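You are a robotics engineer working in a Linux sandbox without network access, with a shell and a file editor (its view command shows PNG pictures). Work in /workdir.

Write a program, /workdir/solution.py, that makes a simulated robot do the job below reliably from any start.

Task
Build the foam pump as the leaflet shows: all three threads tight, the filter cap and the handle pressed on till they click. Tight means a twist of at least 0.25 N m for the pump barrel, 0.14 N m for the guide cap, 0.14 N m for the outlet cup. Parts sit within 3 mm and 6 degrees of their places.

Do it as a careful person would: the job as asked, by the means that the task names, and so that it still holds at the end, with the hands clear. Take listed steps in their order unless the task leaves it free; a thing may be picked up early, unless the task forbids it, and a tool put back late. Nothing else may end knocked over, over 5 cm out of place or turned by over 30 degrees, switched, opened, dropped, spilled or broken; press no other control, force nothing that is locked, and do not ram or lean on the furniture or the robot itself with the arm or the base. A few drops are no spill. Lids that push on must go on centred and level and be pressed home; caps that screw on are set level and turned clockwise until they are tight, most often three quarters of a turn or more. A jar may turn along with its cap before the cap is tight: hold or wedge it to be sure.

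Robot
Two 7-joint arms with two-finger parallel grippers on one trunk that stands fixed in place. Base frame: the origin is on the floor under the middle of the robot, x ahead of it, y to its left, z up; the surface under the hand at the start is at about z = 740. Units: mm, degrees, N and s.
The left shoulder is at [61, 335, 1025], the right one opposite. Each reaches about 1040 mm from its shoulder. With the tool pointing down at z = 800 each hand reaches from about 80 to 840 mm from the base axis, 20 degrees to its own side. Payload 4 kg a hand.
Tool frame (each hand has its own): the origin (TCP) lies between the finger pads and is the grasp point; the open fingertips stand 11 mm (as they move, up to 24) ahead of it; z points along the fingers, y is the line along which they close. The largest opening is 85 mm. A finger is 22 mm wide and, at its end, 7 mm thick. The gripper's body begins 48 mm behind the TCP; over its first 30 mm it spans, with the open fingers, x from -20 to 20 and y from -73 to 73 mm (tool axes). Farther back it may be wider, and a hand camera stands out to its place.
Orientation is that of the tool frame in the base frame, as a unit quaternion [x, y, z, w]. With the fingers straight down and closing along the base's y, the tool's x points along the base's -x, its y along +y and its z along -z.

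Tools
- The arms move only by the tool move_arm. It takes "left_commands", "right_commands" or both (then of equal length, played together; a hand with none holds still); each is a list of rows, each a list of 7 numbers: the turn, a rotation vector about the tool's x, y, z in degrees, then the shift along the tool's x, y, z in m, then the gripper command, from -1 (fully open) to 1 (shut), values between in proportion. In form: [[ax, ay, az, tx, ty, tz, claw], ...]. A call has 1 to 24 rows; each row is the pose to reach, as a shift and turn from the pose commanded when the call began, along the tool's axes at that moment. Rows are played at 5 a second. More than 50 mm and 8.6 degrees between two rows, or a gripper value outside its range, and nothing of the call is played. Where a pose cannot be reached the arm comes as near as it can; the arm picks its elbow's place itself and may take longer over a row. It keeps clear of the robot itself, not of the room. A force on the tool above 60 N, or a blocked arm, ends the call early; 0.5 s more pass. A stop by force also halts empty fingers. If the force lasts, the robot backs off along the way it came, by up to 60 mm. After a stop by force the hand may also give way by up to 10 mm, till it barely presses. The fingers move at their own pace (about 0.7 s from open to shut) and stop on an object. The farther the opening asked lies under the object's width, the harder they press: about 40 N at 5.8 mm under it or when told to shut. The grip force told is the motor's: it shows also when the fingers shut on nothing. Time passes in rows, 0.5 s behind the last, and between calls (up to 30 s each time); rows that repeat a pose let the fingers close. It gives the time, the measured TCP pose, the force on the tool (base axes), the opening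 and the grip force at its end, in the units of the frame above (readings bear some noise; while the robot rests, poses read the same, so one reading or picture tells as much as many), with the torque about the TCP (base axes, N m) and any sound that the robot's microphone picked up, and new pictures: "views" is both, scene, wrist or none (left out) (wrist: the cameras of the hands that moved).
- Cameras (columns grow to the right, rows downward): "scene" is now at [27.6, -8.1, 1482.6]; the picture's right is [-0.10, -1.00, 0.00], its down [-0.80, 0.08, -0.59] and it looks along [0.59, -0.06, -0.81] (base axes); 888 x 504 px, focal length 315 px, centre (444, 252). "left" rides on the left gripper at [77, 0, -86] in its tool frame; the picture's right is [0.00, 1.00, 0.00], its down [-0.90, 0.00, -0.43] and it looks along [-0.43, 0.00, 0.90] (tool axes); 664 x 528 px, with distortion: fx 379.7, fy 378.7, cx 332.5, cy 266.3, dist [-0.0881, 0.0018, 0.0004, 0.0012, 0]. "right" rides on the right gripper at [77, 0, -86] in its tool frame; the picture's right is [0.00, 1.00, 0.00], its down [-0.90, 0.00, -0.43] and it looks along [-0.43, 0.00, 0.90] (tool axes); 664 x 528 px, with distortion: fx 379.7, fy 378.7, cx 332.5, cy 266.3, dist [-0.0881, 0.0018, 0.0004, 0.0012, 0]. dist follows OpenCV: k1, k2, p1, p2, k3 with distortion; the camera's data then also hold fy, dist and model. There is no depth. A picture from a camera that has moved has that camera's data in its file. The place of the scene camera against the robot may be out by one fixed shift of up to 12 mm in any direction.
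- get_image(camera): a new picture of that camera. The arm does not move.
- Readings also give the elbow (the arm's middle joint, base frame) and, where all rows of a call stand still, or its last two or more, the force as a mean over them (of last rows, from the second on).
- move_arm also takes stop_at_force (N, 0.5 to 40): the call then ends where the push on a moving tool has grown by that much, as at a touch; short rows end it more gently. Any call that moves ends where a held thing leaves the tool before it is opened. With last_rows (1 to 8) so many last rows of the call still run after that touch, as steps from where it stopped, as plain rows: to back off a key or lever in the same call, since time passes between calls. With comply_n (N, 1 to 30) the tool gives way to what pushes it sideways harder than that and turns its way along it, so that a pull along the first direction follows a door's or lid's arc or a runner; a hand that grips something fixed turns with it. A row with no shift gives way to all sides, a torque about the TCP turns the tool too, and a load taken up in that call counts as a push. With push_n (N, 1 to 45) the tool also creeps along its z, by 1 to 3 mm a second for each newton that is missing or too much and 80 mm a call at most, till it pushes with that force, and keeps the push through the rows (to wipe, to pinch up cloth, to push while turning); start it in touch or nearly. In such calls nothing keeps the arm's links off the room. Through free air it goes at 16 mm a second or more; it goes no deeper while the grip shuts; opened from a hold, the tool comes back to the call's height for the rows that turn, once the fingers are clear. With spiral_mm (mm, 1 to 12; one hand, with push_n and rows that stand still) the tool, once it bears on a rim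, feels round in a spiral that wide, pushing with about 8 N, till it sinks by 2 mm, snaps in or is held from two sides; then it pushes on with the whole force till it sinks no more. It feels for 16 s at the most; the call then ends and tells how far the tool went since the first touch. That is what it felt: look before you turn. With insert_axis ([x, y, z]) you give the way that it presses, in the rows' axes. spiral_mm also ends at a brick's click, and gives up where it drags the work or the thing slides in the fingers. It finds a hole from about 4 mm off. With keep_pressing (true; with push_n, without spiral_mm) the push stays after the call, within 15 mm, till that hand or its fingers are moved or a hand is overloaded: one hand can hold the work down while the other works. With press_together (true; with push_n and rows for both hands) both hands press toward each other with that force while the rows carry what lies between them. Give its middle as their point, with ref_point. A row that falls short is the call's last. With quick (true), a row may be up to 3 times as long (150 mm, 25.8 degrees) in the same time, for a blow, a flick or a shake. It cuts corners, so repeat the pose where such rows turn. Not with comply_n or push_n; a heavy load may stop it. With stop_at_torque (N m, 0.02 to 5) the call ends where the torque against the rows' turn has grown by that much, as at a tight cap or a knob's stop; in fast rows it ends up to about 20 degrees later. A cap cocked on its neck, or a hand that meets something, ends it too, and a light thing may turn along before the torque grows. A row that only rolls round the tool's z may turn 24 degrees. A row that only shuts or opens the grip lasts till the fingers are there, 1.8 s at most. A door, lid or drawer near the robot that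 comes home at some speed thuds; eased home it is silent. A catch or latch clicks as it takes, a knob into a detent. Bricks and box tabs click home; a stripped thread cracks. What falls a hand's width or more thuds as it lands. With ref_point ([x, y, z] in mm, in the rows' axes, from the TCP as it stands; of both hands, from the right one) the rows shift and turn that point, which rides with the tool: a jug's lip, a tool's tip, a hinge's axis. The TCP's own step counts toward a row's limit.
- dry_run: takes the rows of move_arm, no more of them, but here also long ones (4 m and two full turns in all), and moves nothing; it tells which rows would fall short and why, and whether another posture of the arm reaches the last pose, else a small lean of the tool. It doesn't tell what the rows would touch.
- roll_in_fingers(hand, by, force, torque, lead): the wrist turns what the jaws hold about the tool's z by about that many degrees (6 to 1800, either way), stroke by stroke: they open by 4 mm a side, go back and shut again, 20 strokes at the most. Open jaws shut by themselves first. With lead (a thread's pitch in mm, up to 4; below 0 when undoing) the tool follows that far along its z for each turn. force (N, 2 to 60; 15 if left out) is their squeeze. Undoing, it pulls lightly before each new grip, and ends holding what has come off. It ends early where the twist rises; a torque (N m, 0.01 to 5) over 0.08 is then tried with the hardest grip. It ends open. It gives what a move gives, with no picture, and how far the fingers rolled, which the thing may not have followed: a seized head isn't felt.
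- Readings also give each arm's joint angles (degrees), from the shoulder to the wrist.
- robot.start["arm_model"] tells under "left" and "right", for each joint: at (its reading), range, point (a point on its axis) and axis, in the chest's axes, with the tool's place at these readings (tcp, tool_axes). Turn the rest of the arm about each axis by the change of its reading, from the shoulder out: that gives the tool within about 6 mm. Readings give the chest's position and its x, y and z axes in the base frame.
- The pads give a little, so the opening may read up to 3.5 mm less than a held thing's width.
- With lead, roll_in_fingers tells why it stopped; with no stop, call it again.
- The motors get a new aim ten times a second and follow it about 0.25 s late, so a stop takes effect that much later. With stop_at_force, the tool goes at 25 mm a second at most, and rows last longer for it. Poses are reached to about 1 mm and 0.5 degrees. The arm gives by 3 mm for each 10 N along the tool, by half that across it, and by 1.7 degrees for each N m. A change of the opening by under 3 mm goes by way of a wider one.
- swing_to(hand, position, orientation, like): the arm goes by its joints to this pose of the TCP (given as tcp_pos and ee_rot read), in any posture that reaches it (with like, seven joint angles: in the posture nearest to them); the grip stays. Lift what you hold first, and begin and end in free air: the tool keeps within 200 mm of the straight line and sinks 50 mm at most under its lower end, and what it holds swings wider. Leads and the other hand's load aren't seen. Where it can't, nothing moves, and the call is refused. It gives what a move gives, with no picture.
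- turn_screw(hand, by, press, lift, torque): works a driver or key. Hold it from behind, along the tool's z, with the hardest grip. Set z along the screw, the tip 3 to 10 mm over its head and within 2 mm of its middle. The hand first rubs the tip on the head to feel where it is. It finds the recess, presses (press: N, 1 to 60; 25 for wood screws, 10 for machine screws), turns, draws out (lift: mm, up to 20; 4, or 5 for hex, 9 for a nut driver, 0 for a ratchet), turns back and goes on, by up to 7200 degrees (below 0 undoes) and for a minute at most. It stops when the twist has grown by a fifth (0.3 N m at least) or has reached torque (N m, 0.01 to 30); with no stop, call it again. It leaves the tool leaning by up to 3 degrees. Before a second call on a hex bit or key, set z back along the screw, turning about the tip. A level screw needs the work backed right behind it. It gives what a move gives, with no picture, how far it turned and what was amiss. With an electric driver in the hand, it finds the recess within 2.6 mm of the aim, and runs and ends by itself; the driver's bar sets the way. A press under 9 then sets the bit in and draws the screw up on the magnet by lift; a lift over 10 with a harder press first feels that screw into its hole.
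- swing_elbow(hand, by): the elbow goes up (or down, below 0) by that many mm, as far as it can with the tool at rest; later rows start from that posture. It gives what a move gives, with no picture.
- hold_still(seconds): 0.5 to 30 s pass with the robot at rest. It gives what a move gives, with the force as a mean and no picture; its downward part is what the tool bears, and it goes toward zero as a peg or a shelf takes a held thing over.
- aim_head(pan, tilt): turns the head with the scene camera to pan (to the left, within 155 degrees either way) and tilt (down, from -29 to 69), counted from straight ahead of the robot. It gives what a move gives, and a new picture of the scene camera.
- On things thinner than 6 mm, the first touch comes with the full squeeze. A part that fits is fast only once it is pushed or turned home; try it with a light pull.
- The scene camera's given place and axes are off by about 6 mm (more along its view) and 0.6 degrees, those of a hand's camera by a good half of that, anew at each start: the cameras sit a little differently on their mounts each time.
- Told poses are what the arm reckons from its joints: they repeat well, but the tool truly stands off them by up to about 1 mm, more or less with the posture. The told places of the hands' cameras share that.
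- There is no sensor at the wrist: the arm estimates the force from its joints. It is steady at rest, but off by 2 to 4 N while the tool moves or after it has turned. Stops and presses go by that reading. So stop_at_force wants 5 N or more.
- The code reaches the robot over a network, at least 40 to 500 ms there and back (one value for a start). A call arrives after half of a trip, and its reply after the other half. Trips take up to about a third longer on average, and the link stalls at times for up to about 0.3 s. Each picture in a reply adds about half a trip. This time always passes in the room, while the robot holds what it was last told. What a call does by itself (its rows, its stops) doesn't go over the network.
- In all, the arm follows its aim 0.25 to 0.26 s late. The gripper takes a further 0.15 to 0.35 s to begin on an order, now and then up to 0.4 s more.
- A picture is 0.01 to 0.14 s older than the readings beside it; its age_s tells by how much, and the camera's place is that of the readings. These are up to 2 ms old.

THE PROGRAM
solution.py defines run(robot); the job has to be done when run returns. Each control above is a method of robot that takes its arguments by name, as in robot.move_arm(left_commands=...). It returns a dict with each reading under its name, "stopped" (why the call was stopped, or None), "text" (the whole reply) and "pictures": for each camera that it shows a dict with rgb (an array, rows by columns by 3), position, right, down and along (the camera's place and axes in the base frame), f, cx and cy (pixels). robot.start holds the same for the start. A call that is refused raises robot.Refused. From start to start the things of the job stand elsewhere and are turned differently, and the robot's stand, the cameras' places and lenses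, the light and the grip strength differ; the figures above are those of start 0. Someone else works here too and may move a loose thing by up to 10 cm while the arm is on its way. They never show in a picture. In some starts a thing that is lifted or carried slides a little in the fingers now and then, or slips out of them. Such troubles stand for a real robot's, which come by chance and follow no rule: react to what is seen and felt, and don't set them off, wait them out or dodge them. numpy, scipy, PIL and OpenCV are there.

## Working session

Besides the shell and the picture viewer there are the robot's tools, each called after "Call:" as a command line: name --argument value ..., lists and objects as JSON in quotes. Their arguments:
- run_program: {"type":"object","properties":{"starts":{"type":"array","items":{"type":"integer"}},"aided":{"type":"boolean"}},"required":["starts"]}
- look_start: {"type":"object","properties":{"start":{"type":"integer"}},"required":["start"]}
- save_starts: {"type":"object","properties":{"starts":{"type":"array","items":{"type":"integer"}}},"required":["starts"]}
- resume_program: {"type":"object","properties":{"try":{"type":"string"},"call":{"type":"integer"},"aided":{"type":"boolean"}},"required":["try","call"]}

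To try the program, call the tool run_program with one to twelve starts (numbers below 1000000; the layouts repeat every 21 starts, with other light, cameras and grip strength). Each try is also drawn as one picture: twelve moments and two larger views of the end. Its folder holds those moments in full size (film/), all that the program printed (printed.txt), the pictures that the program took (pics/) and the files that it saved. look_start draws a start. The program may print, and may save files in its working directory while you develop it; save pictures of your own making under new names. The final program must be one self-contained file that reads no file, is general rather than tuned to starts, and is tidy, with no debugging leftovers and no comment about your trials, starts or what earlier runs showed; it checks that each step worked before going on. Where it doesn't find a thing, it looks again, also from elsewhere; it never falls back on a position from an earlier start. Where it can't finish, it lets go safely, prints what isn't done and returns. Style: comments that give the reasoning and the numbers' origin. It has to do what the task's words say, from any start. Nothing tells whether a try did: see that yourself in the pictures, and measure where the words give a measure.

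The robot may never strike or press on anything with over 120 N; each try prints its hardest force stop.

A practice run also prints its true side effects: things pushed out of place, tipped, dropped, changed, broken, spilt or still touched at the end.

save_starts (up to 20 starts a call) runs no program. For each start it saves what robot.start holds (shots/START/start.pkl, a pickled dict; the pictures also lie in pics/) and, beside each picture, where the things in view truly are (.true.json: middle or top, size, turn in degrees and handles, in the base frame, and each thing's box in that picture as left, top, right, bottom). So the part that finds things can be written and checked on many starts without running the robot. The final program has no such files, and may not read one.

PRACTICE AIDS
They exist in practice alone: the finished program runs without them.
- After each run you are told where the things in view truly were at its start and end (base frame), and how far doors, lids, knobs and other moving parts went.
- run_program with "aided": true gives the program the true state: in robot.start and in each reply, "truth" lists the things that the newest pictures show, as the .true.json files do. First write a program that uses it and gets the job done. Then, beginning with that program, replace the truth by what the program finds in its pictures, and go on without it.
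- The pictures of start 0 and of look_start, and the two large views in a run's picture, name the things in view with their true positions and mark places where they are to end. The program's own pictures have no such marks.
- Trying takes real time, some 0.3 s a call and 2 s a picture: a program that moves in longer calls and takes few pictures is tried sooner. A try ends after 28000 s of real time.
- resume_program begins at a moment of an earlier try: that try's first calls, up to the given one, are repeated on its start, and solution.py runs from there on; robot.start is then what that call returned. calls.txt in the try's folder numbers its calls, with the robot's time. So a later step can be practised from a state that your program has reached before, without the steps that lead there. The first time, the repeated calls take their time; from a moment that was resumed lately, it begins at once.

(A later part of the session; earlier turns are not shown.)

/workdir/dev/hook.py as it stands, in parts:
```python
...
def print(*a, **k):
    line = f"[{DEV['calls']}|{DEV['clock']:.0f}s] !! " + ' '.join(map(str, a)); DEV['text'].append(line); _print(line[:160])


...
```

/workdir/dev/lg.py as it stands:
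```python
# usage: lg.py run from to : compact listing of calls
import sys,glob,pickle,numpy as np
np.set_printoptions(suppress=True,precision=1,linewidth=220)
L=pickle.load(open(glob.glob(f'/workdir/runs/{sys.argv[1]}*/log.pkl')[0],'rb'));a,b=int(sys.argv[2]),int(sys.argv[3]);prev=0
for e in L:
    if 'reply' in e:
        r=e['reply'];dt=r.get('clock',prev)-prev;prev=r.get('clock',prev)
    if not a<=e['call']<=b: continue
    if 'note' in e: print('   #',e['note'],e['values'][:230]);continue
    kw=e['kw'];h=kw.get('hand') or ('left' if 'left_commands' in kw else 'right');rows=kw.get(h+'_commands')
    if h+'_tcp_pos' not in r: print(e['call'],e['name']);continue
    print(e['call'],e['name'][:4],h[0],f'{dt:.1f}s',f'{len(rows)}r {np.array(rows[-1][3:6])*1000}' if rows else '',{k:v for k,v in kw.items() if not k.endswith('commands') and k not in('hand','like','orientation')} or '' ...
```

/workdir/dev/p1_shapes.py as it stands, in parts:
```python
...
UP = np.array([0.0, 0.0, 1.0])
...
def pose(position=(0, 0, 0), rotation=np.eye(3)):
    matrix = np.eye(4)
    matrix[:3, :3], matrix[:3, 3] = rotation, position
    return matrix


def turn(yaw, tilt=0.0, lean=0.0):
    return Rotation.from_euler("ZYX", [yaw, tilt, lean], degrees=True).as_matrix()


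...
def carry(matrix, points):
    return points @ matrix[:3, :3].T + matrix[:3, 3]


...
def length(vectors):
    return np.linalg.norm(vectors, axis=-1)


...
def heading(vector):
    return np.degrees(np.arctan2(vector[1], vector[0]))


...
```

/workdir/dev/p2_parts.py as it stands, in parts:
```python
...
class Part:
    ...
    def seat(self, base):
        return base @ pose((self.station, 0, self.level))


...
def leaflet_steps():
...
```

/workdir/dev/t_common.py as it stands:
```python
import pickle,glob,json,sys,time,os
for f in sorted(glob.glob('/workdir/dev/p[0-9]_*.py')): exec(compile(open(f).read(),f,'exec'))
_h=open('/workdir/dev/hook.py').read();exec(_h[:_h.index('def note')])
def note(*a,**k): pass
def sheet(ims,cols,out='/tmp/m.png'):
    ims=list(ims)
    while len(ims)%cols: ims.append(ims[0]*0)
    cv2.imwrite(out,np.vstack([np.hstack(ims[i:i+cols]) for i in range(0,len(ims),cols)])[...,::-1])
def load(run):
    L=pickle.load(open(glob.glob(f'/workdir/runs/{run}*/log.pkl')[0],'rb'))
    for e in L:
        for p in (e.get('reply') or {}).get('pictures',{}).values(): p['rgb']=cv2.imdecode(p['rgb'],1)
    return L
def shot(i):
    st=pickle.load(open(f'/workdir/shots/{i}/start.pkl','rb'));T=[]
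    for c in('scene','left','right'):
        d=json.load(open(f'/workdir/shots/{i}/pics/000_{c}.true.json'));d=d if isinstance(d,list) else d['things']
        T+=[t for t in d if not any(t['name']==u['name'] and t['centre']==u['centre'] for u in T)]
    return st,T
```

```bash
cd /workdir/dev; python3 lg.py 021_start58 100 126 | cut -c1-230; grep -h -B3 "does not go in" ../runs/021*/notes.txt | cut -c1-170
```

```text
100 move r 3.0s 8r [-25.9   1.  -11.6]  [575.6, 161.1, 819.4] w 85.3 g 0.1 F [1.0, 0.9, -0.2]  
101 move r 0.9s 1r [ 0. -0.  0.] {'views': 'wrist'} [575.6, 161.1, 819.4] w 85.3 g 0.1 F [1.0, 1.3, -0.2]  
   # base [603.9 100.3 739.9]y-90 fit=0.51
   # inspect air filter 0.64 [0.8 0.8 1.6] fit=0.58 ERR [-0.8  1.1  1.2] z757 t0 y99
   # step barrel seal
102 move r 6.5s 24r [-510.   492.  -280.1]  [381.0, -520.5, 1100.3] w 85.3 g 0.2 F [-0.7, 0.6, -1.6]  
103 move l 4.7s 20r [  90.4 -134.8  280.5]  [425.9, 364.2, 820.1] w 85.3 g 0.1 F [1.4, -1.8, -1.0]  
104 move l 0.9s 1r [0. 0. 0.] {'views': 'wrist'} [425.9, 364.3, 820.4] w 85.3 g 0.1 F [1.1, -1.8, -1.2]  
   # measure barrel seal 0.78 [450.9 349.8 757.9]y0 fit=0.63 ERR [ 0.9 -0.2  0.4] z758 t0 y-99
   # plan barrel seal left [150.   0.   0.] 150 None 0
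105 move l 3.3s 7r [29.   0.  33.6]  [450.6, 349.9, 786.1] w 75.2 g 0.1 F [2.0, -3.3, -0.6]  
106 move l 1.3s 2r [ 0.2 -0.  11.8] {'stop_at_force': 9} [451.1, 349.8, 774.1] w 75.2 g 0.1 F [0.9, 0.8, 0.4]  
107 move l 2.0s 1r [0. 0. 0.]  [451.1, 349.8, 774.3] w 56.9 g 20.6 F [0.9, 1.0, 0.5]  
   # grip barrel seal 56.90 20.60 [0.9 1.  0.5]
108 move l 4.1s 17r [208.9 139.6 -53.2]  [562.1, 124.3, 827.8] w 56.9 g 20.8 F [0.0, 0.8, -0.2]  
109 move l 0.9s 1r [0. 0. 0.] {'views': 'wrist'} [562.1, 124.3, 827.9] w 56.9 g 19.9 F [0.0, 0.8, -0.4]  
   # hold barrel seal [-0.7 -0.2  0.5]y-0 [-2.2  0.1  2.1]/3@180 0.53 fit=0.51 ERR [ 0.5 -0.1 -1.5] z811 t2 y-99
   # base [605.4  99.8 739.9]y-90 fit=0.62
110 move l 3.6s 8r [50.6 -0.1  9.5]  [605.6, 99.5, 818.6] w 56.9 g 20.4 F [0.3, 1.0, -0.2]  
111 move l 3.2s 14r [ 0.3  0.1 31. ] {'stop_at_force': 7} [606.3, 98.8, 796.7] w 56.9 g 21.2 F [-0.8, 0.2, -1.5] stopped in row 13 (left hand): the force on the tool changed by as much as was asked; the commanded pose now lies on 
   # insert barrel seal 3.98 [ 0.3 -0.4 13.2] [-0.8  0.2 -1.5] None ERR [ 0.7  0.3 -1.7] z773 t11 y-100
112 move l 1.0s 2r [  0.1   0.  -21.6]  [605.8, 99.3, 818.4] w 56.9 g 19.7 F [-0.6, 0.0, -1.4]  
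113 move l 2.3s 8r [-48.5   0.  -10.3]  [564.0, 123.8, 828.1] w 56.9 g 20.8 F [-0.1, 1.4, -0.1]  
114 move l 0.9s 1r [0. 0. 0.] {'views': 'wrist'} [564.2, 123.7, 828.4] w 56.9 g 20.6 F [0.0, 1.3, -0.3]  
   # hold barrel seal [-0.2  0.1  0.1]y-0 [-0.5  0.1  0. ]/12@-180 0.63 fit=0.38 ERR [ 0.   0.5 -1.1] z804 t13 y-100
   # base [605.5 100.1 739.9]y-90 fit=0.63
115 move l 3.5s 8r [46.1 -0.3  9.8]  [603.7, 101.3, 818.5] w 56.9 g 20.2 F [0.0, 0.5, 0.5]  
116 move l 1.1s 2r [0.2 0.1 0.1]  [604.2, 100.4, 818.6] w 56.9 g 20.5 F [-0.5, -0.1, -0.4]  
117 move l 3.4s 13r [-6.1 -0.2 28.5] {'stop_at_force': 7} [603.9, 100.7, 791.8] w 56.9 g 20.0 F [-0.2, 0.3, 2.1] stopped in row 13 (left hand): the force on the tool changed by as much as was asked; the commanded pose now lies on 
   # insert barrel seal 5.79 [-0.1 -0.1  8.3] [-0.2  0.3  2.1] None ERR [ 0.4 -0.  -1.6] z767 t13 y-100
118 move l 1.3s 1r [-0. -0.  0.]  [603.9, 100.7, 791.8] w 68.8 g 0.1 F [-0.3, 0.4, 1.3]  
119 move l 1.0s 2r [ 1.7 -0.  -8.2]  [603.6, 100.9, 800.4] w 68.8 g 0.0 F [0.6, 0.2, -1.6]  
120 move l 2.2s 7r [-21.8  -0.3 -32.9]  [579.3, 115.2, 827.7] w 85.3 g 0.0 F [-0.8, 0.2, -0.3]  
121 move l 0.8s 1r [-0.  0.  0.] {'views': 'wrist'} [579.2, 115.2, 827.7] w 85.3 g 0.0 F [-0.7, 0.2, -0.3]  
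   # base [605.4 100.  739.9]y-90 fit=0.59
   # inspect barrel seal 0.70 [ 0.2 -0.1  9.5] fit=0.51 ERR [ 0.6 -0.1 -0.4] z767 t13 y-100
   # step barrel seal
122 move l 6.2s 24r [   0.3   26.9 -142.1]  [566.6, 91.8, 969.5] w 85.3 g 0.0 F [-3.2, 3.7, 0.4]  
123 move l 0.9s 1r [-0.  0.  0.]  [566.7, 91.7, 969.6] w 85.3 g 0.0 F [-2.7, 3.7, 0.4]  
124 move l 0.9s 1r [0. 0. 0.] {'views': 'wrist'} [566.6, 91.7, 969.6] w 85.3 g 0.0 F [-2.7, 3.7, 0.3]  
   # sight barrel seal 0.71 [607.8 100.  766.6]/22@-0 [38.2 70.9] ERR [  3.8  -0.  -10.1] z767 t13 y-100
   # step barrel seal
125 move l 3.9s 6r [-2.1 -0.3 -0.2]  [568.4, 91.5, 970.3] w 85.3 g 0.0 F [-2.4, 4.0, -0.1]  
126 move l 0.8s 1r [0. 0. 0.] {'views': 'wrist'} [568.4, 91.5, 970.4] w 85.3 g 0.1 F [-2.5, 4.1, 0.0]  
   # sight barrel seal 0.76 [603.   97.6 766.6]/22@135 [37.9 75.6] ERR [ -2.6  -1.8 -10.1] z767 t13 y-100
   # step barrel seal
[245|881s] hold rubber buffer [-0.3 -0.  -0.9]y0 [-0.4 -0.  -0.8]/1@180 0.69 fit=0.65 ERR [ 0.7  0.4 -0.6] z936 t0 y134
[245|881s] base [604.    0.6 739.4]y-90 fit=0.65
[247|886s] insert rubber buffer 0 [ 0.5  0.1 33.2] [1.4 0.7 1.2] None ERR [ 0.4 -0.4 -0.1] z920 t0 y134
[248|887s] !! rubber buffer: it does not go in
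--
[109|262s] hold barrel seal [-0.7 -0.2  0.5]y-0 [-2.2  0.1  2.1]/3@180 0.53 fit=0.51 ERR [ 0.5 -0.1 -1.5] z811 t2 y-99
[109|262s] base [605.4  99.8 739.9]y-90 fit=0.62
[111|269s] insert barrel seal 3.98 [ 0.3 -0.4 13.2] [-0.8  0.2 -1.5] None ERR [ 0.7  0.3 -1.7] z773 t11 y-100
[112|270s] !! barrel seal: it does not go in
--
[246|880s] hold rubber buffer [-0.1 -0.1 -0.8]y-0 [-0.3 -0.1 -0.5]/2@180 0.71 fit=0.66 ERR [-0.3  0.3  1. ] z935 t0 y42
[246|880s] base [655.1 -50.1 740.5]y-90 fit=0.66
[249|886s] insert rubber buffer 0 [ 1.1  0.3 33.1] [-1.7 -2.   0.3] None ERR [0.2 0.3 0.8] z919 t0 y43
[250|887s] !! rubber buffer: it does not go in
[252|890s] hold rubber buffer [ 0.1  0.  -0.1]y-0 [-0.1  0.   0.2]/1@180 0.71 fit=0.67 ERR [-0.7  0.5  0.5] z935 t0 y42
[252|890s] base [655.2 -50.  740.5]y-90 fit=0.65
[255|896s] insert rubber buffer 0 [ 0.4 -0.4 33.3] [-0.5 -1.4  0.6] None ERR [-0.4 -0.2  1. ] z919 t0 y42
[256|897s] !! rubber buffer: it does not go in
--
[95|218s] hold barrel seal [ 0.  -0.1 -0.5]y0 [-0.3 -0.1  1.6]/1@-180 0.62 fit=0.56 ERR [ 0.2 -0.1  0.4] z812 t0 y-78
[95|218s] base [605.5  -0.1 740. ]y-90 fit=0.60
[97|224s] insert barrel seal 4.33 [ 0.6 -0.3 15.6] [-1.5  1.1 -0.9] None ERR [ 0.1 -0.3  0.8] z782 t0 y-78
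[98|225s] !! barrel seal: it does not go in
```

```bash
cd /workdir/dev; python3 lg.py 021_start59 44 58 | cut -c1-200; cat > d4.py <<'E'
# holds whose free fit is far from the firm one
import pickle,glob,sys,numpy as np
np.set_printoptions(suppress=True,precision=1,linewidth=200)
import collections
S=collections.defaultdict(list)
for f in sorted(sum([glob.glob(f'/workdir/runs/{r}*/log.pkl') for r in sys.argv[1:]],[])):
    for e in pickle.load(open(f,'rb')):
        if e.get('note')=='hold':
            name,firm,slid,better=e['raw'];v=e['values']
            fit=float(v.split('fit=')[1][:4]);err=np.array(v.split('ERR [')[1].split(']')[0].split(),float) if 'ERR' in v else np.zeros(3)
            t=int(v.split(' t')[-1].split()[0]) if 'ERR' in v else 0
            tilt=np.degrees(np.arctan2(slid[0,2],slid[2,2]))
            S[name].append([*firm[:3,3],*slid[:3,3],tilt,fit,better,*err])
            if better>fit+0.08 or (t>3 and name!='marble') or np.abs(err).max()>2.6: print(f.split('/')[3],e['call'],v)
for k,v in S.items():
    v=np.array(v);print(k,len(v),'\n  med',np.round(np.median(v,0),2).tolist(),'\n  sd ',np.round(v.std(0),2).tolist())
E
python3 d4.py 019 021
```

```text
44 move l 0.9s 1r [0. 0. 0.] {'views': 'wrist'} [631.3, -13.2, 824.0] w 85.2 g 0.1 F [1.7, -1.4, -0.9]  
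   # base [604.9  49.8 740.1]y-90 fit=0.70
   # inspect marble 0.83 [-0.2 -0.2  0.6] fit=0.89 ERR [-0.2 -0.4  0.5] z772 t39 y75
   # step valve cage
45 move l 4.1s 15r [ -7.9 317.2   6.9]  [479.4, 264.7, 817.5] w 85.2 g 0.0 F [0.7, -1.1, -0.2]  
46 move l 0.9s 1r [0. 0. 0.] {'views': 'wrist'} [479.5, 264.8, 817.3] w 85.2 g 0.0 F [0.8, -1.1, -0.1]  
   # measure valve cage 0.86 [455.2 249.5 740.1]y0 fit=0.90 ERR [-0.8 -0.5 -0.2] z740 t0 y123
   # neighbour barrel seal 0.73
   # plan valve cage left [30.  0.  0.] 30 None 0
47 move l 2.7s 6r [28.8 -1.3 29.7]  [454.9, 249.4, 787.6] w 41.2 g 0.1 F [0.7, -0.8, 0.6]  
48 move l 1.5s 2r [-0.2 -0.  15.8] {'stop_at_force': 9} [455.2, 249.7, 771.5] w 41.2 g 0.1 F [-0.2, 0.1, 0.3]  
49 move l 1.2s 1r [-0.  0.  0.]  [455.2, 249.8, 771.6] w 14.0 g 0.1 F [0.1, 0.4, 0.2]  
   # grip valve cage 14.00 0.10 [0.1 0.4 0.2]
50 move l 1.9s 1r [-0.  0.  0.]  [455.3, 249.7, 771.7] w 42.0 g 0.0 F [0.3, 0.6, 0.3]  
51 move l 1.0s 2r [ -0.    0.  -15.8]  [455.7, 249.4, 787.4] w 42.0 g 0.1 F [0.0, 1.4, -1.6]  
   # step valve cage
52 move l 2.7s 10r [  40.     5.4 -182.6]  [418.1, 234.6, 969.8] w 85.2 g 0.0 F [1.2, -0.4, 0.6]  
53 move l 0.8s 1r [ 0.  0. -0.] {'views': 'wrist'} [418.1, 234.7, 969.7] w 85.2 g 0.1 F [1.4, 0.0, 0.7]  
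   # sight valve cage 0.81 [478.4 307.8 740.1]y0 [81.4 25.7] ERR [-0.6 -0.2 -0.2] z740 t0 y114
54 move l 5.0s 13r [-102.1   67.7  153.3]  [486.3, 335.9, 816.7] w 85.2 g 0.0 F [-1.8, 2.1, -0.2]  
55 move l 0.8s 1r [0. 0. 0.] {'views': 'wrist'} [486.3, 336.0, 816.9] w 85.2 g 0.1 F [-1.8, 1.9, -0.5]  
   # measure valve cage 0.88 [478.7 306.9 742. ]/1@-107 fit=0.92 ERR [-0.4 -1.2  1.6] z740 t0 y114
   # plan valve cage left [75.  0.  0.] 75 None 0
56 move l 2.7s 6r [30.1 -0.4 27.4]  [478.9, 306.8, 789.4] w 41.2 g 0.0 F [-1.9, 1.0, 0.8]  
57 move l 1.5s 2r [-0.1  0.1 15.8] {'stop_at_force': 9} [478.6, 307.1, 773.6] w 41.2 g 0.0 F [0.3, 1.0, -0.5]  
58 move l 1.3s 1r [0. 0. 0.]  [478.6, 307.0, 773.6] w 23.6 g 25.8 F [0.5, 0.8, -0.6]  
   # grip valve cage 23.60 25.80 [ 0.5  0.8 -0.6]
019_start12 23 marble [-0.4 -0.3  0.1]y0 [-3.3  0.1  4.2]y0 0.91 fit=0.63 ERR [ 0.2  0.  -0.5] z798 t2 y100
019_start12 38 marble [-0.3 -0.2  0.5]y0 [-2.1  0.   3.1]y0 0.85 fit=0.75 ERR [ 0.  -0.5 -0. ] z799 t1 y-164
019_start12 67 valve cage [-0.2  0.1  0.4]y-0 [-1.4 -0.   2.3]/2@0 0.73 fit=0.54 ERR [ 0.7 -0.   0.2] z806 t0 y105
019_start12 209 piston [-0.5 -0.1  0.6]y-0 [-3.4  0.   3.7]/1@0 0.81 fit=0.66 ERR [ 0.4 -0.3 -0.7] z890 t0 y-95
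019_start20 22 marble [-0.4  0.3  0.2]y0 [-3.3 -0.   4.2]y0 0.83 fit=0.58 ERR [-0.3  0.7 -1.1] z798 t1 y99
019_start20 37 marble [-0.5  0.3 -0.1]y-0 [-3.4 -0.   3.8]y-0 0.73 fit=0.61 ERR [-0.2  0.5 -0.8] z798 t1 y-147
019_start20 82 valve cage [-0.3 -0.   0.6]y0 [-1.5 -0.   1.9]/3@-0 0.78 fit=0.66 ERR [-0.4 -0.2 -1.2] z807 t0 y-135
019_start20 113 barrel seal [-0.8  0.   0.3]y-0 [-1.5 -0.1  0.7]/3@180 0.50 fit=0.42 ERR [-0.1  0.2 -1.8] z810 t2 y-102
019_start20 220 piston [-0.5  0.2  0.2]y-0 [-6.  -0.   5.7]/3@-0 0.73 fit=0.61 ERR [ 1.   0.6 -0.7] z891 t0 y-15
019_start3 38 marble [-0.4 -0.3 -0. ]y0 [-4.1  0.   4.7]y0 0.84 fit=0.46 ERR [-0.4 -0.4  0.2] z799 t1 y-20
019_start3 55 marble [-0.3 -0.4  0.1]y-0 [-4.4  0.   5.1]y-0 0.87 fit=0.55 ERR [-0.7  0.5  0.6] z799 t2 y-80
019_start3 94 valve cage [-0.4  0.1  0.5]y-0 [-1.9  0.2  2.4]/2@0 0.74 fit=0.55 ERR [-0.   1.1 -0.1] z806 t0 y118
019_start3 108 air filter [-0.9  0.   1.2]y0 [-1.8  0.   2.3]/1@-180 0.74 fit=0.65 ERR [ 0.   0.8 -0.8] z787 t0 y13
019_start7 24 marble [-0.5  0.2  0. ]y0 [-2.8 -0.   3. ]y0 0.81 fit=0.65 ERR [-0.2  0.2 -0.9] z799 t1 y118
019_start7 40 marble [ 0.2 -0.1  0.9]y-0 [-5.2  0.2  7.7]y0 0.76 fit=0.37 ERR [-0.8  1.1 -2. ] z800 t2 y7
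019_start7 54 valve cage [-0.1  0.1  0.2]y-0 [-1.1  0.1  1.5]/3@-0 0.75 fit=0.66 ERR [-1.4  0.8 -1.5] z807 t0 y-152
019_start7 206 piston [-0.3  0.   0.4]y0 [-4.1  0.   4.1]/2@0 0.78 fit=0.62 ERR [ 0.7  0.1 -1.8] z891 t0 y73
021_start42 24 marble [-0.3 -0.4  0.2]y-0 [-3.8  0.1  5.3]y-0 0.86 fit=0.62 ERR [-0.5  0.1  0.2] z797 t1 y15
021_start42 39 marble [-0.4 -0.3  0.2]y-0 [-3.4  0.1  4.5]y-0 0.83 fit=0.65 ERR [ 0.6  1.1 -0.6] z800 t1 y131
021_start58 31 marble [-0.3  0.1  0.2]y-0 [-3.1 -0.1  3.7]y-0 0.87 fit=0.67 ERR [-0.2 -0.  -0.5] z799 t2 y-99
021_start58 66 valve cage [-0.2 -0.1  0.4]y-0 [-0.9 -0.   1.2]/2@-0 0.80 fit=0.67 ERR [-0.1  0.  -0.8] z806 t0 y12
021_start58 80 valve cage [-0.2 -0.   0.2]y0 [-1.1 -0.1  1.4]/2@-0 0.79 fit=0.65 ERR [ 0.3 -0.3 -0.2] z807 t0 y-26
021_start58 114 barrel seal [-0.2  0.1  0.1]y-0 [-0.5  0.1  0. ]/12@-180 0.63 fit=0.38 ERR [ 0.   0.5 -1.1] z804 t13 y-100
021_start59 60 valve cage [0.2 0.  1. ]y-0 [-1.5 -0.1  3.4]/4@-0 0.71 fit=0.62 ERR [-0.7 -1.1  1.5] z804 t0 y114
021_start60 24 marble [-0.4  0.3  0.3]y0 [-3.1 -0.1  3.8]y0 0.91 fit=0.61 ERR [ 0.4  0.5 -0.4] z798 t1 y135
021_start60 42 marble [-0.5  0.1  0.4]y-0 [-2.2 -0.   2.8]y-0 0.84 fit=0.73 ERR [ 0.4 -0.1 -0.5] z800 t2 y56
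021_start60 57 valve cage [-0.1 -0.1  0.7]y-0 [-0.8 -0.1  1.3]/4@-0 0.83 fit=0.70 ERR [-0.1  0.2 -0.3] z805 t0 y-76
021_start60 72 valve cage [-0.4  0.   0.6]y0 [-1.2 -0.   1.6]/2@-0 0.73 fit=0.61 ERR [ 0.6  0.2 -0.6] z807 t0 y-29
021_start60 88 air filter [-0.5 -0.1 -1.4]y-0 [-2.5  0.1 -0.5]y-0 0.53 fit=0.40 ERR [ 0.2  0.5 -0.7] z787 t2 y6
021_start60 204 piston [-0.3  0.1  0.5]y0 [-4.7 -0.1  4.6]/2@0 0.71 fit=0.59 ERR [ 0.5  0.5 -0.3] z891 t0 y20
021_start61 26 marble [-0.1  0.4  0.3]y-0 [-5.5  0.1  7.1]y-0 0.81 fit=0.43 ERR [-1.1  0.6  0.5] z799 t1 y57
021_start61 40 marble [-0.3 -0.4  0.2]y0 [-5.2  0.   6.4]y0 0.82 fit=0.41 ERR [-1.6 -0.3 -0.1] z798 t2 y-3
021_start61 55 valve cage [-0.1 -0.   0.6]y-0 [-1.3 -0.1  2.2]/3@0 0.72 fit=0.61 ERR [-0.7 -0.1 -0.6] z805 t0 y-22
021_start61 69 valve cage [-0.6 -0.   0.6]y0 [-1.9 -0.   2.7]/1@0 0.82 fit=0.61 ERR [-0.   0.6 -0.2] z807 t0 y-130
021_start61 86 air filter [-0.7 -0.1  1.7]y0 [-1.8 -0.1  2.9]/1@0 0.74 fit=0.65 ERR [ 0.2 -0.3 -1.2] z786 t0 y114
021_start61 102 barrel seal [-1.1 -0.3  0.9]y0 [-2.3 -0.3  2.4]/3@-180 0.50 fit=0.37 ERR [ 0.4  0.5 -1.3] z811 t2 y-89
021_start61 167 pump barrel [-0.2  0.2  0.6]y0 [0.1 0.1 2.8]y0 0.58 fit=0.46 ERR [ 0.6  0.5 -2.3] z811 t0 y85
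021_start62 22 marble [-0.  -0.2  0.9]y0 [-2.7  0.1  4.6]y0 0.83 fit=0.69 ERR [ 0.7 -0.3 -0.4] z798 t1 y99
021_start62 38 marble [-0.4 -0.2  0.4]y0 [-3.2  0.1  4.2]y0 0.90 fit=0.69 ERR [ 0.8 -0.3  0.1] z799 t1 y-147
021_start62 54 valve cage [-0.1  0.1  0.6]y-0 [-1.3  0.1  2.2]/3@-0 0.81 fit=0.59 ERR [ 0.5 -0.1  0.6] z805 t0 y102
021_start62 79 valve cage [-0.1  0.1  0.7]y-0 [-1.5  0.   2.8]/3@-0 0.79 fit=0.62 ERR [ 0.6 -0.1  0.6] z808 t0 y-135
021_start62 94 air filter [-0.9  0.1  1. ]y0 [-2.3  0.1  2.5]/1@0 0.72 fit=0.60 ERR [ 0.5  0.2 -0.8] z787 t0 y-118
021_start62 107 barrel seal [-0.2 -0.1  0.2]/1@-180 [-0.8 -0.1  2.2]y0 0.65 fit=0.56 ERR [ 0.9 -0.1  0.5] z811 t1 y-102
021_start62 217 piston [-0.6 -0.1  1. ]y-0 [-4.1  0.   4.6]/2@-0 0.78 fit=0.59 ERR [1.7 0.5 0.2] z890 t0 y-15
021_start63 49 valve cage [-0.1 -0.1  0.5]y0 [-1.1 -0.1  1.8]/3@0 0.81 fit=0.64 ERR [ 0.4  0.1 -0.2] z806 t0 y-18
021_start63 78 air filter [-1.2  0.1  0.9]y-0 [-2.2  0.1  2.1]y-0 0.74 fit=0.61 ERR [-0.   0.2 -1.1] z787 t0 y-135
021_start64 23 marble [-0.3 -0.3  0.3]y0 [-4.8  0.2  5.8]y-0 0.81 fit=0.46 ERR [-0.  -0.4 -0.3] z799 t1 y-14
021_start64 36 marble [-0.5  0.1 -0.2]y0 [-3.8  0.1  3.9]y-0 0.80 fit=0.42 ERR [-0.7 -0.2 -0. ] z800 t2 y-123
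021_start64 49 valve cage [-0.2  0.   0.2]y0 [-1.4 -0.1  1.6]/3@-0 0.75 fit=0.59 ERR [-0.3 -0.2 -0.5] z806 t0 y147
021_start64 83 air filter [-1.1 -0.1  0.5]y-0 [-2.1 -0.1  1.4]/1@-0 0.76 fit=0.65 ERR [ 0.2 -0.4 -0.9] z786 t0 y-177
021_start64 102 barrel seal [-0.3 -0.1  0.2]y-0 [-1.5 -0.3  1.6]/3@180 0.51 fit=0.39 ERR [ 0.1  0.3 -1.5] z811 t2 y-81
021_start65 34 marble [-0.4 -0.5 -0.1]y0 [-4.2  0.1  5.6]y-0 0.83 fit=0.61 ERR [-0.9 -1.4  1.3] z798 t2 y131
021_start65 53 marble [-0.  -0.4  0.2]y0 [-4.7  0.1  6.1]y0 0.89 fit=0.52 ERR [-1.8 -0.2  0.2] z799 t0 y-165
021_start65 92 valve cage [-0.4  0.1  0.4]y-0 [-1.6  0.1  2.1]/2@-0 0.73 fit=0.55 ERR [ 1.2 -0.7  0.5] z807 t0 y-118
021_start65 105 air filter [-1.3  0.   1.4]y-0 [-2.1  0.   2.4]/1@180 0.78 fit=0.68 ERR [ 1.3 -0.6 -0.3] z786 t0 y31
021_start65 134 filter cap [ 0.1  0.1 -0.5]y0 [ 0.   0.  -5.1]/1@180 0.88 fit=0.35 ERR [ 0.9 -1.1  0.7] z803 t1 y-41
021_start65 211 piston [-0.1  0.1  0.8]y0 [-4.5  0.2  8.2]/2@0 0.75 fit=0.62 ERR [-0.6  0.2  2.4] z888 t0 y-125
021_start66 23 marble [-0.4 -0.3  0.1]y0 [-4.5  0.2  5.4]y0 0.88 fit=0.51 ERR [-1.4 -0.1  0.3] z799 t0 y-80
021_start66 41 marble [-0.4 -0.4  0.2]y0 [-3.8  0.1  4.8]y0 0.87 fit=0.67 ERR [-1.2  0.1 -0.2] z798 t2 y-20
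021_start66 57 valve cage [-0.3 -0.   0.4]y0 [-1.4  0.   1.9]/3@0 0.78 fit=0.60 ERR [-1.2 -0.1  0.4] z806 t0 y118
021_start66 72 valve cage [-0.3 -0.   0.8]y-0 [-1.8 -0.1  3.1]/2@0 0.73 fit=0.48 ERR [-0.7  0.3 -0.8] z807 t0 y116
021_start66 216 piston [-0.6 -0.1  0.9]y0 [-3.9 -0.1  4.3]/1@-0 0.81 fit=0.63 ERR [ 0.4  0.1 -0.9] z892 t0 y-127
021_start67 22 marble [-0.5 -0.3 -0.3]y-0 [-4.4 -0.   4.4]y-0 0.77 fit=0.51 ERR [-1.1 -0.1 -0.7] z798 t2 y-128
021_start67 37 marble [-0.4  0.3  0.3]y0 [-3.3 -0.   4.5]y0 0.88 fit=0.59 ERR [-1.   0.1 -1.2] z799 t1 y164
021_start67 64 valve cage [-0.4  0.   0.6]y-0 [-1.4  0.   1.9]/2@0 0.75 fit=0.56 ERR [-0.2 -0.5 -0.5] z807 t0 y52
021_start67 196 piston [-0.4 -0.   0.7]y-0 [-4.7  0.1  5.6]/2@0 0.79 fit=0.61 ERR [ 0.1  0.8 -0.9] z891 t0 y-2
021_start68 29 marble [-0.5 -0.3 -0.1]y-0 [-3.6  0.   3.9]y-0 0.87 fit=0.53 ERR [ 0.3 -0.8 -0.8] z798 t0 y98
021_start68 43 marble [-0.3 -0.2  0.3]y-0 [-3.2  0.1  4. ]y-0 0.81 fit=0.56 ERR [-0.3  0.1 -0.9] z799 t2 y3
021_start68 61 valve cage [-0.6  0.1 -0.4]y0 [-1.5 -0.   0.6]/2@-0 0.74 fit=0.63 ERR [ 0.3 -0.  -0.5] z807 t0 y124
021_start68 92 air filter [-1.2 -0.1  0.7]y-0 [-1.8 -0.   1.4]/1@0 0.83 fit=0.70 ERR [ 1.4 -0.2 -1. ] z786 t0 y103
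021_start68 199 piston [-0.3 -0.1  0.2]y-0 [-5.3  0.2  3.4]/3@0 0.71 fit=0.60 ERR [ 2.6  1.8 -3.6] z891 t0 y47
marble 32 
  med [-0.36, -0.16, 0.22, -3.35, 0.04, 4.16, -0.0, 0.61, 0.84, -0.2, 0.0, -0.4] 
  sd  [0.16, 0.26, 0.29, 0.99, 0.08, 1.25, 0.0, 0.11, 0.04, 0.68, 0.52, 0.6]
valve cage 34 
  med [-0.15, 0.0, 0.4, -1.42, -0.04, 1.9, 2.29, 0.62, 0.73, -0.1, -0.05, -0.4] 
  sd  [0.21, 0.07, 0.42, 2.6, 0.08, 3.1, 4.19, 0.07, 0.08, 0.62, 0.44, 0.7]
air filter 16 
  med [-0.9, -0.03, 0.86, -1.83, -0.01, 1.89, 0.32, 0.66, 0.74, 0.2, 0.1, -0.95] 
  sd  [0.54, 0.07, 0.66, 0.79, 0.08, 0.86, 0.9, 0.08, 0.07, 0.75, 0.59, 0.56]
barrel seal 18 
  med [-0.51, -0.03, 0.21, -1.1, 0.01, 1.52, -2.19, 0.5, 0.53, 0.2, 0.25, -0.75] 
  sd  [0.33, 0.09, 0.38, 0.69, 0.12, 0.95, 2.53, 0.07, 0.06, 0.37, 0.37, 0.86]
filter cap 15 
  med [-0.05, -0.03, -0.07, -0.04, -0.03, -0.04, 0.04, 0.86, 0.87, 0.0, -0.1, -0.1] 
  sd  [0.13, 0.04, 0.43, 0.13, 0.04, 1.33, 0.33, 0.13, 0.03, 0.57, 0.6, 0.51]
outlet cup 15 
  med [0.16, -0.05, -0.46, 0.17, -0.05, -0.51, -0.43, 0.57, 0.58, -0.3, -0.1, 0.7] 
  sd  [0.19, 0.08, 0.4, 0.21, 0.08, 0.43, 0.16, 0.03, 0.03, 0.44, 0.49, 0.45]
pump barrel 17 
  med [0.09, 0.04, 0.0, -0.04, 0.05, 0.36, -0.16, 0.63, 0.64, -0.3, 0.1, -0.1] 
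  sd  [0.26, 0.09, 0.29, 0.28, 0.1, 1.24, 0.2, 0.05, 0.03, 0.59, 0.47, 0.8]
piston 15 
  med [-0.33, -0.07, 0.62, -4.54, 0.0, 4.53, 1.93, 0.63, 0.73, 0.5, 0.2, -0.7] 
  sd  [0.19, 0.12, 0.26, 1.49, 0.1, 1.3, 1.0, 0.04, 0.06, 0.77, 0.6, 1.26]
guide cap 15 
  med [-0.22, 0.16, 0.38, -0.42, 0.15, 0.47, -0.15, 0.54, 0.54, 0.2, 0.0, -0.4] 
  sd  [0.34, 0.12, 0.3, 0.49, 0.12, 0.44, 0.4, 0.03, 0.03, 0.61, 0.61, 0.59]
rubber buffer 19 
  med [-0.11, -0.02, -0.8, -0.37, -0.03, -0.51, -1.16, 0.68, 0.71, -0.1, 0.0, 0.1] 
  sd  [0.21, 0.04, 0.45, 0.29, 0.04, 0.6, 0.38, 0.04, 0.04, 0.66, 0.51, 0.71]
pump handle 15 
  med [-0.41, 0.03, 0.75, -0.37, 0.03, 0.72, 0.73, 0.61, 0.59, 0.1, -0.1, -0.8] 
  sd  [0.31, 0.05, 0.46, 0.4, 0.05, 0.55, 1.06, 0.07, 0.07, 0.53, 0.57, 0.39]
```

```bash
cd /workdir/dev; cat > d5.py <<'E'
# true alignment at the entry pose, in the tool's level axes (x: towards the camera)
from t_common import *
import collections
S=collections.defaultdict(list)
for f in sorted(sum([glob.glob(f'/workdir/runs/{r}*/log.pkl') for r in sys.argv[1:]],[])):
    L=pickle.load(open(f,'rb'));calls={e['call']:e for e in L if 'reply' in e};base=None
    for e in L:
        for t in e.get('reply',{}).get('truth',[]):
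            if t['name']=='foam pump base': base=t
        if e.get('note')=='insert':
            st=e['state'];i=[k for k,a in enumerate(st['arms']) if a['held'] is not None][0];a=st['arms'][i];part=leaflet_steps()[a['held']]
            c=e['call']
            while 'stop_at_force' in calls[c]['kw']: c-=1
            r=calls[c]['reply'];h=('left','right')[i];at=pose(r[h+'_tcp_pos'],Rotation.from_quat(r[h+'_ee_rot']).as_matrix())
            mid=carry(at@a['hold'],UP*part.kind.shape.height/2)
            T=[t for t in r.get('truth',[]) if t['name']==part.kind.name]
            if not T or base is None: continue
            t=min(T,key=lambda t:length(t['centre']-mid))
            if length(t['centre']-mid)>8: continue
            tb=carry(pose(base['centre'],turn(base['yaw'])),np.array([part.station,0,0.]));mb=part.seat(st['base'])[:3,3]
            R=turn(heading(at[:3,0]))
            S[part.kind.name].append([*((t['centre']-tb)@R)[:2],*((mid-t['centre'])@R),*((mb-tb)@R)[:2],*((mid-mb)@R)[:2]])
print('true off | part err | base err | own aim err')
for k,v in S.items():
    v=np.array(v);print(f'{k:14s}',len(v),np.round(v.mean(0),2).tolist(),'sd',np.round(v.std(0),2).tolist())
E
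python3 d5.py 018 019 021; grep -n "hold " ../runs/021_start65/notes.txt | cut -c1-150
```

```text
true off | part err | base err | own aim err
marble         36 [0.2, 0.01, -0.14, -0.0, -0.71, 0.07, 0.02, -0.01, -0.01] sd [1.05, 0.54, 1.14, 0.37, 1.52, 0.44, 0.35, 0.26, 0.27]
valve cage     36 [-0.11, 0.07, 0.09, 0.06, -0.26, 0.02, 0.09, -0.04, 0.04] sd [0.47, 0.27, 0.58, 0.39, 0.61, 0.53, 0.3, 0.25, 0.26]
air filter     18 [0.5, 0.04, -0.88, 0.2, -1.16, -0.37, 0.18, -0.0, 0.06] sd [0.5, 0.41, 0.65, 0.53, 0.59, 0.59, 0.31, 0.23, 0.35]
barrel seal    20 [0.54, 0.0, -0.33, 0.15, -0.86, 0.21, 0.13, -0.0, 0.03] sd [0.68, 0.44, 0.41, 0.3, 0.79, 0.4, 0.29, 0.3, 0.28]
filter cap     17 [0.22, 0.12, -0.01, 0.19, -0.11, 0.13, 0.21, 0.08, 0.1] sd [0.53, 0.44, 0.79, 0.5, 0.48, 0.67, 0.32, 0.29, 0.25]
outlet cup     17 [-0.32, 0.04, 0.21, 0.05, 0.4, -0.0, 0.14, -0.1, -0.05] sd [0.43, 0.43, 0.67, 0.46, 0.47, 0.59, 0.36, 0.31, 0.3]
pump barrel    17 [0.08, 0.17, 0.41, -0.02, -0.22, 0.45, 0.06, 0.05, 0.1] sd [0.56, 0.55, 0.48, 0.4, 0.79, 0.56, 0.55, 0.31, 0.25]
piston         17 [1.37, 0.12, -0.75, -0.14, -0.65, 0.58, 0.11, 0.04, -0.13] sd [1.11, 0.49, 0.95, 0.4, 1.03, 1.02, 0.48, 0.29, 0.34]
guide cap      16 [0.44, 0.37, -0.03, -0.16, -0.43, 0.25, 0.19, 0.16, 0.03] sd [0.57, 0.53, 0.73, 0.46, 0.64, 0.88, 0.29, 0.26, 0.3]
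rubber buffer  20 [0.47, 0.07, 0.06, -0.03, -0.03, 0.49, 0.07, 0.04, -0.03] sd [0.57, 0.39, 0.55, 0.39, 1.11, 0.78, 0.26, 0.27, 0.28]
pump handle    16 [0.5, 0.06, -0.13, -0.04, -0.92, 0.29, 0.14, 0.08, -0.12] sd [0.67, 0.42, 0.56, 0.29, 0.54, 0.97, 0.4, 0.27, 0.16]
28:[34|111s] hold marble [-0.4 -0.5 -0.1]y0 [-4.2  0.1  5.6]y-0 0.83 fit=0.61 ERR [-0.9 -1.4  1.3] z798 t2 y131
37:[53|147s] hold marble [-0.  -0.4  0.2]y0 [-4.7  0.1  6.1]y0 0.89 fit=0.52 ERR [-1.8 -0.2  0.2] z799 t0 y-165
46:[74|188s] hold valve cage [-0.   0.1  0.6]y-0 [-7.8  0.1  9.6]/13@180 0.57 fit=0.56 ERR [-1.  -0.3  0.4] z807 t0 y-38
55:[92|226s] hold valve cage [-0.4  0.1  0.4]y-0 [-1.6  0.1  2.1]/2@-0 0.73 fit=0.55 ERR [ 1.2 -0.7  0.5] z807 t0 y-118
64:[105|253s] hold air filter [-1.3  0.   1.4]y-0 [-2.1  0.   2.4]/1@180 0.78 fit=0.68 ERR [ 1.3 -0.6 -0.3] z786 t0 y31
73:[120|287s] hold barrel seal [-0.8  0.1  0.4]y-0 [-1.3  0.1  1.3]/2@180 0.49 fit=0.45 ERR [ 0.7  0.5 -0.6] z811 t2 y-93
82:[134|323s] hold filter cap [ 0.1  0.1 -0.5]y0 [ 0.   0.  -5.1]/1@180 0.88 fit=0.35 ERR [ 0.9 -1.1  0.7] z803 t1 y-41
95:[154|366s] hold outlet cup [0.2 0.  0.3]/1@-180 [0.2 0.  0.3]/1@-180 0.59 fit=0.58 ERR [ 0.4 -0.3  0.1] z812 t0 y-178
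109:[181|533s] hold pump barrel [0.1 0.1 0.4]y-0 [-0.3  0.1  2.8]y-0 0.63 fit=0.58 ERR [-0.3 -0.9  0.4] z811 t0 y-26
123:[211|710s] hold piston [-0.1  0.1  0.8]y0 [-4.5  0.2  8.2]/2@0 0.75 fit=0.62 ERR [-0.6  0.2  2.4] z888 t0 y-125
132:[226|753s] hold guide cap [-0.2  0.3  0.9]y-0 [-0.3  0.2  1.1]y-0 0.54 fit=0.55 ERR [ 0.6 -0.1  0.1] z935 t0 y176
146:[252|910s] hold rubber buffer [-0.1  0.  -0.1]y-0 [-0.5  0.   0.5]/2@180 0.76 fit=0.70 ERR [ 0.5 -0.8  0.2] z935 t0 y-21
155:[269|947s] hold pump handle [-0.2  0.1  0.8]y-0 [0.  0.1 0.6]/1@-0 0.59 fit=0.59 ERR [ 0.7 -0.7 -0.9] z936 t1 y31
```

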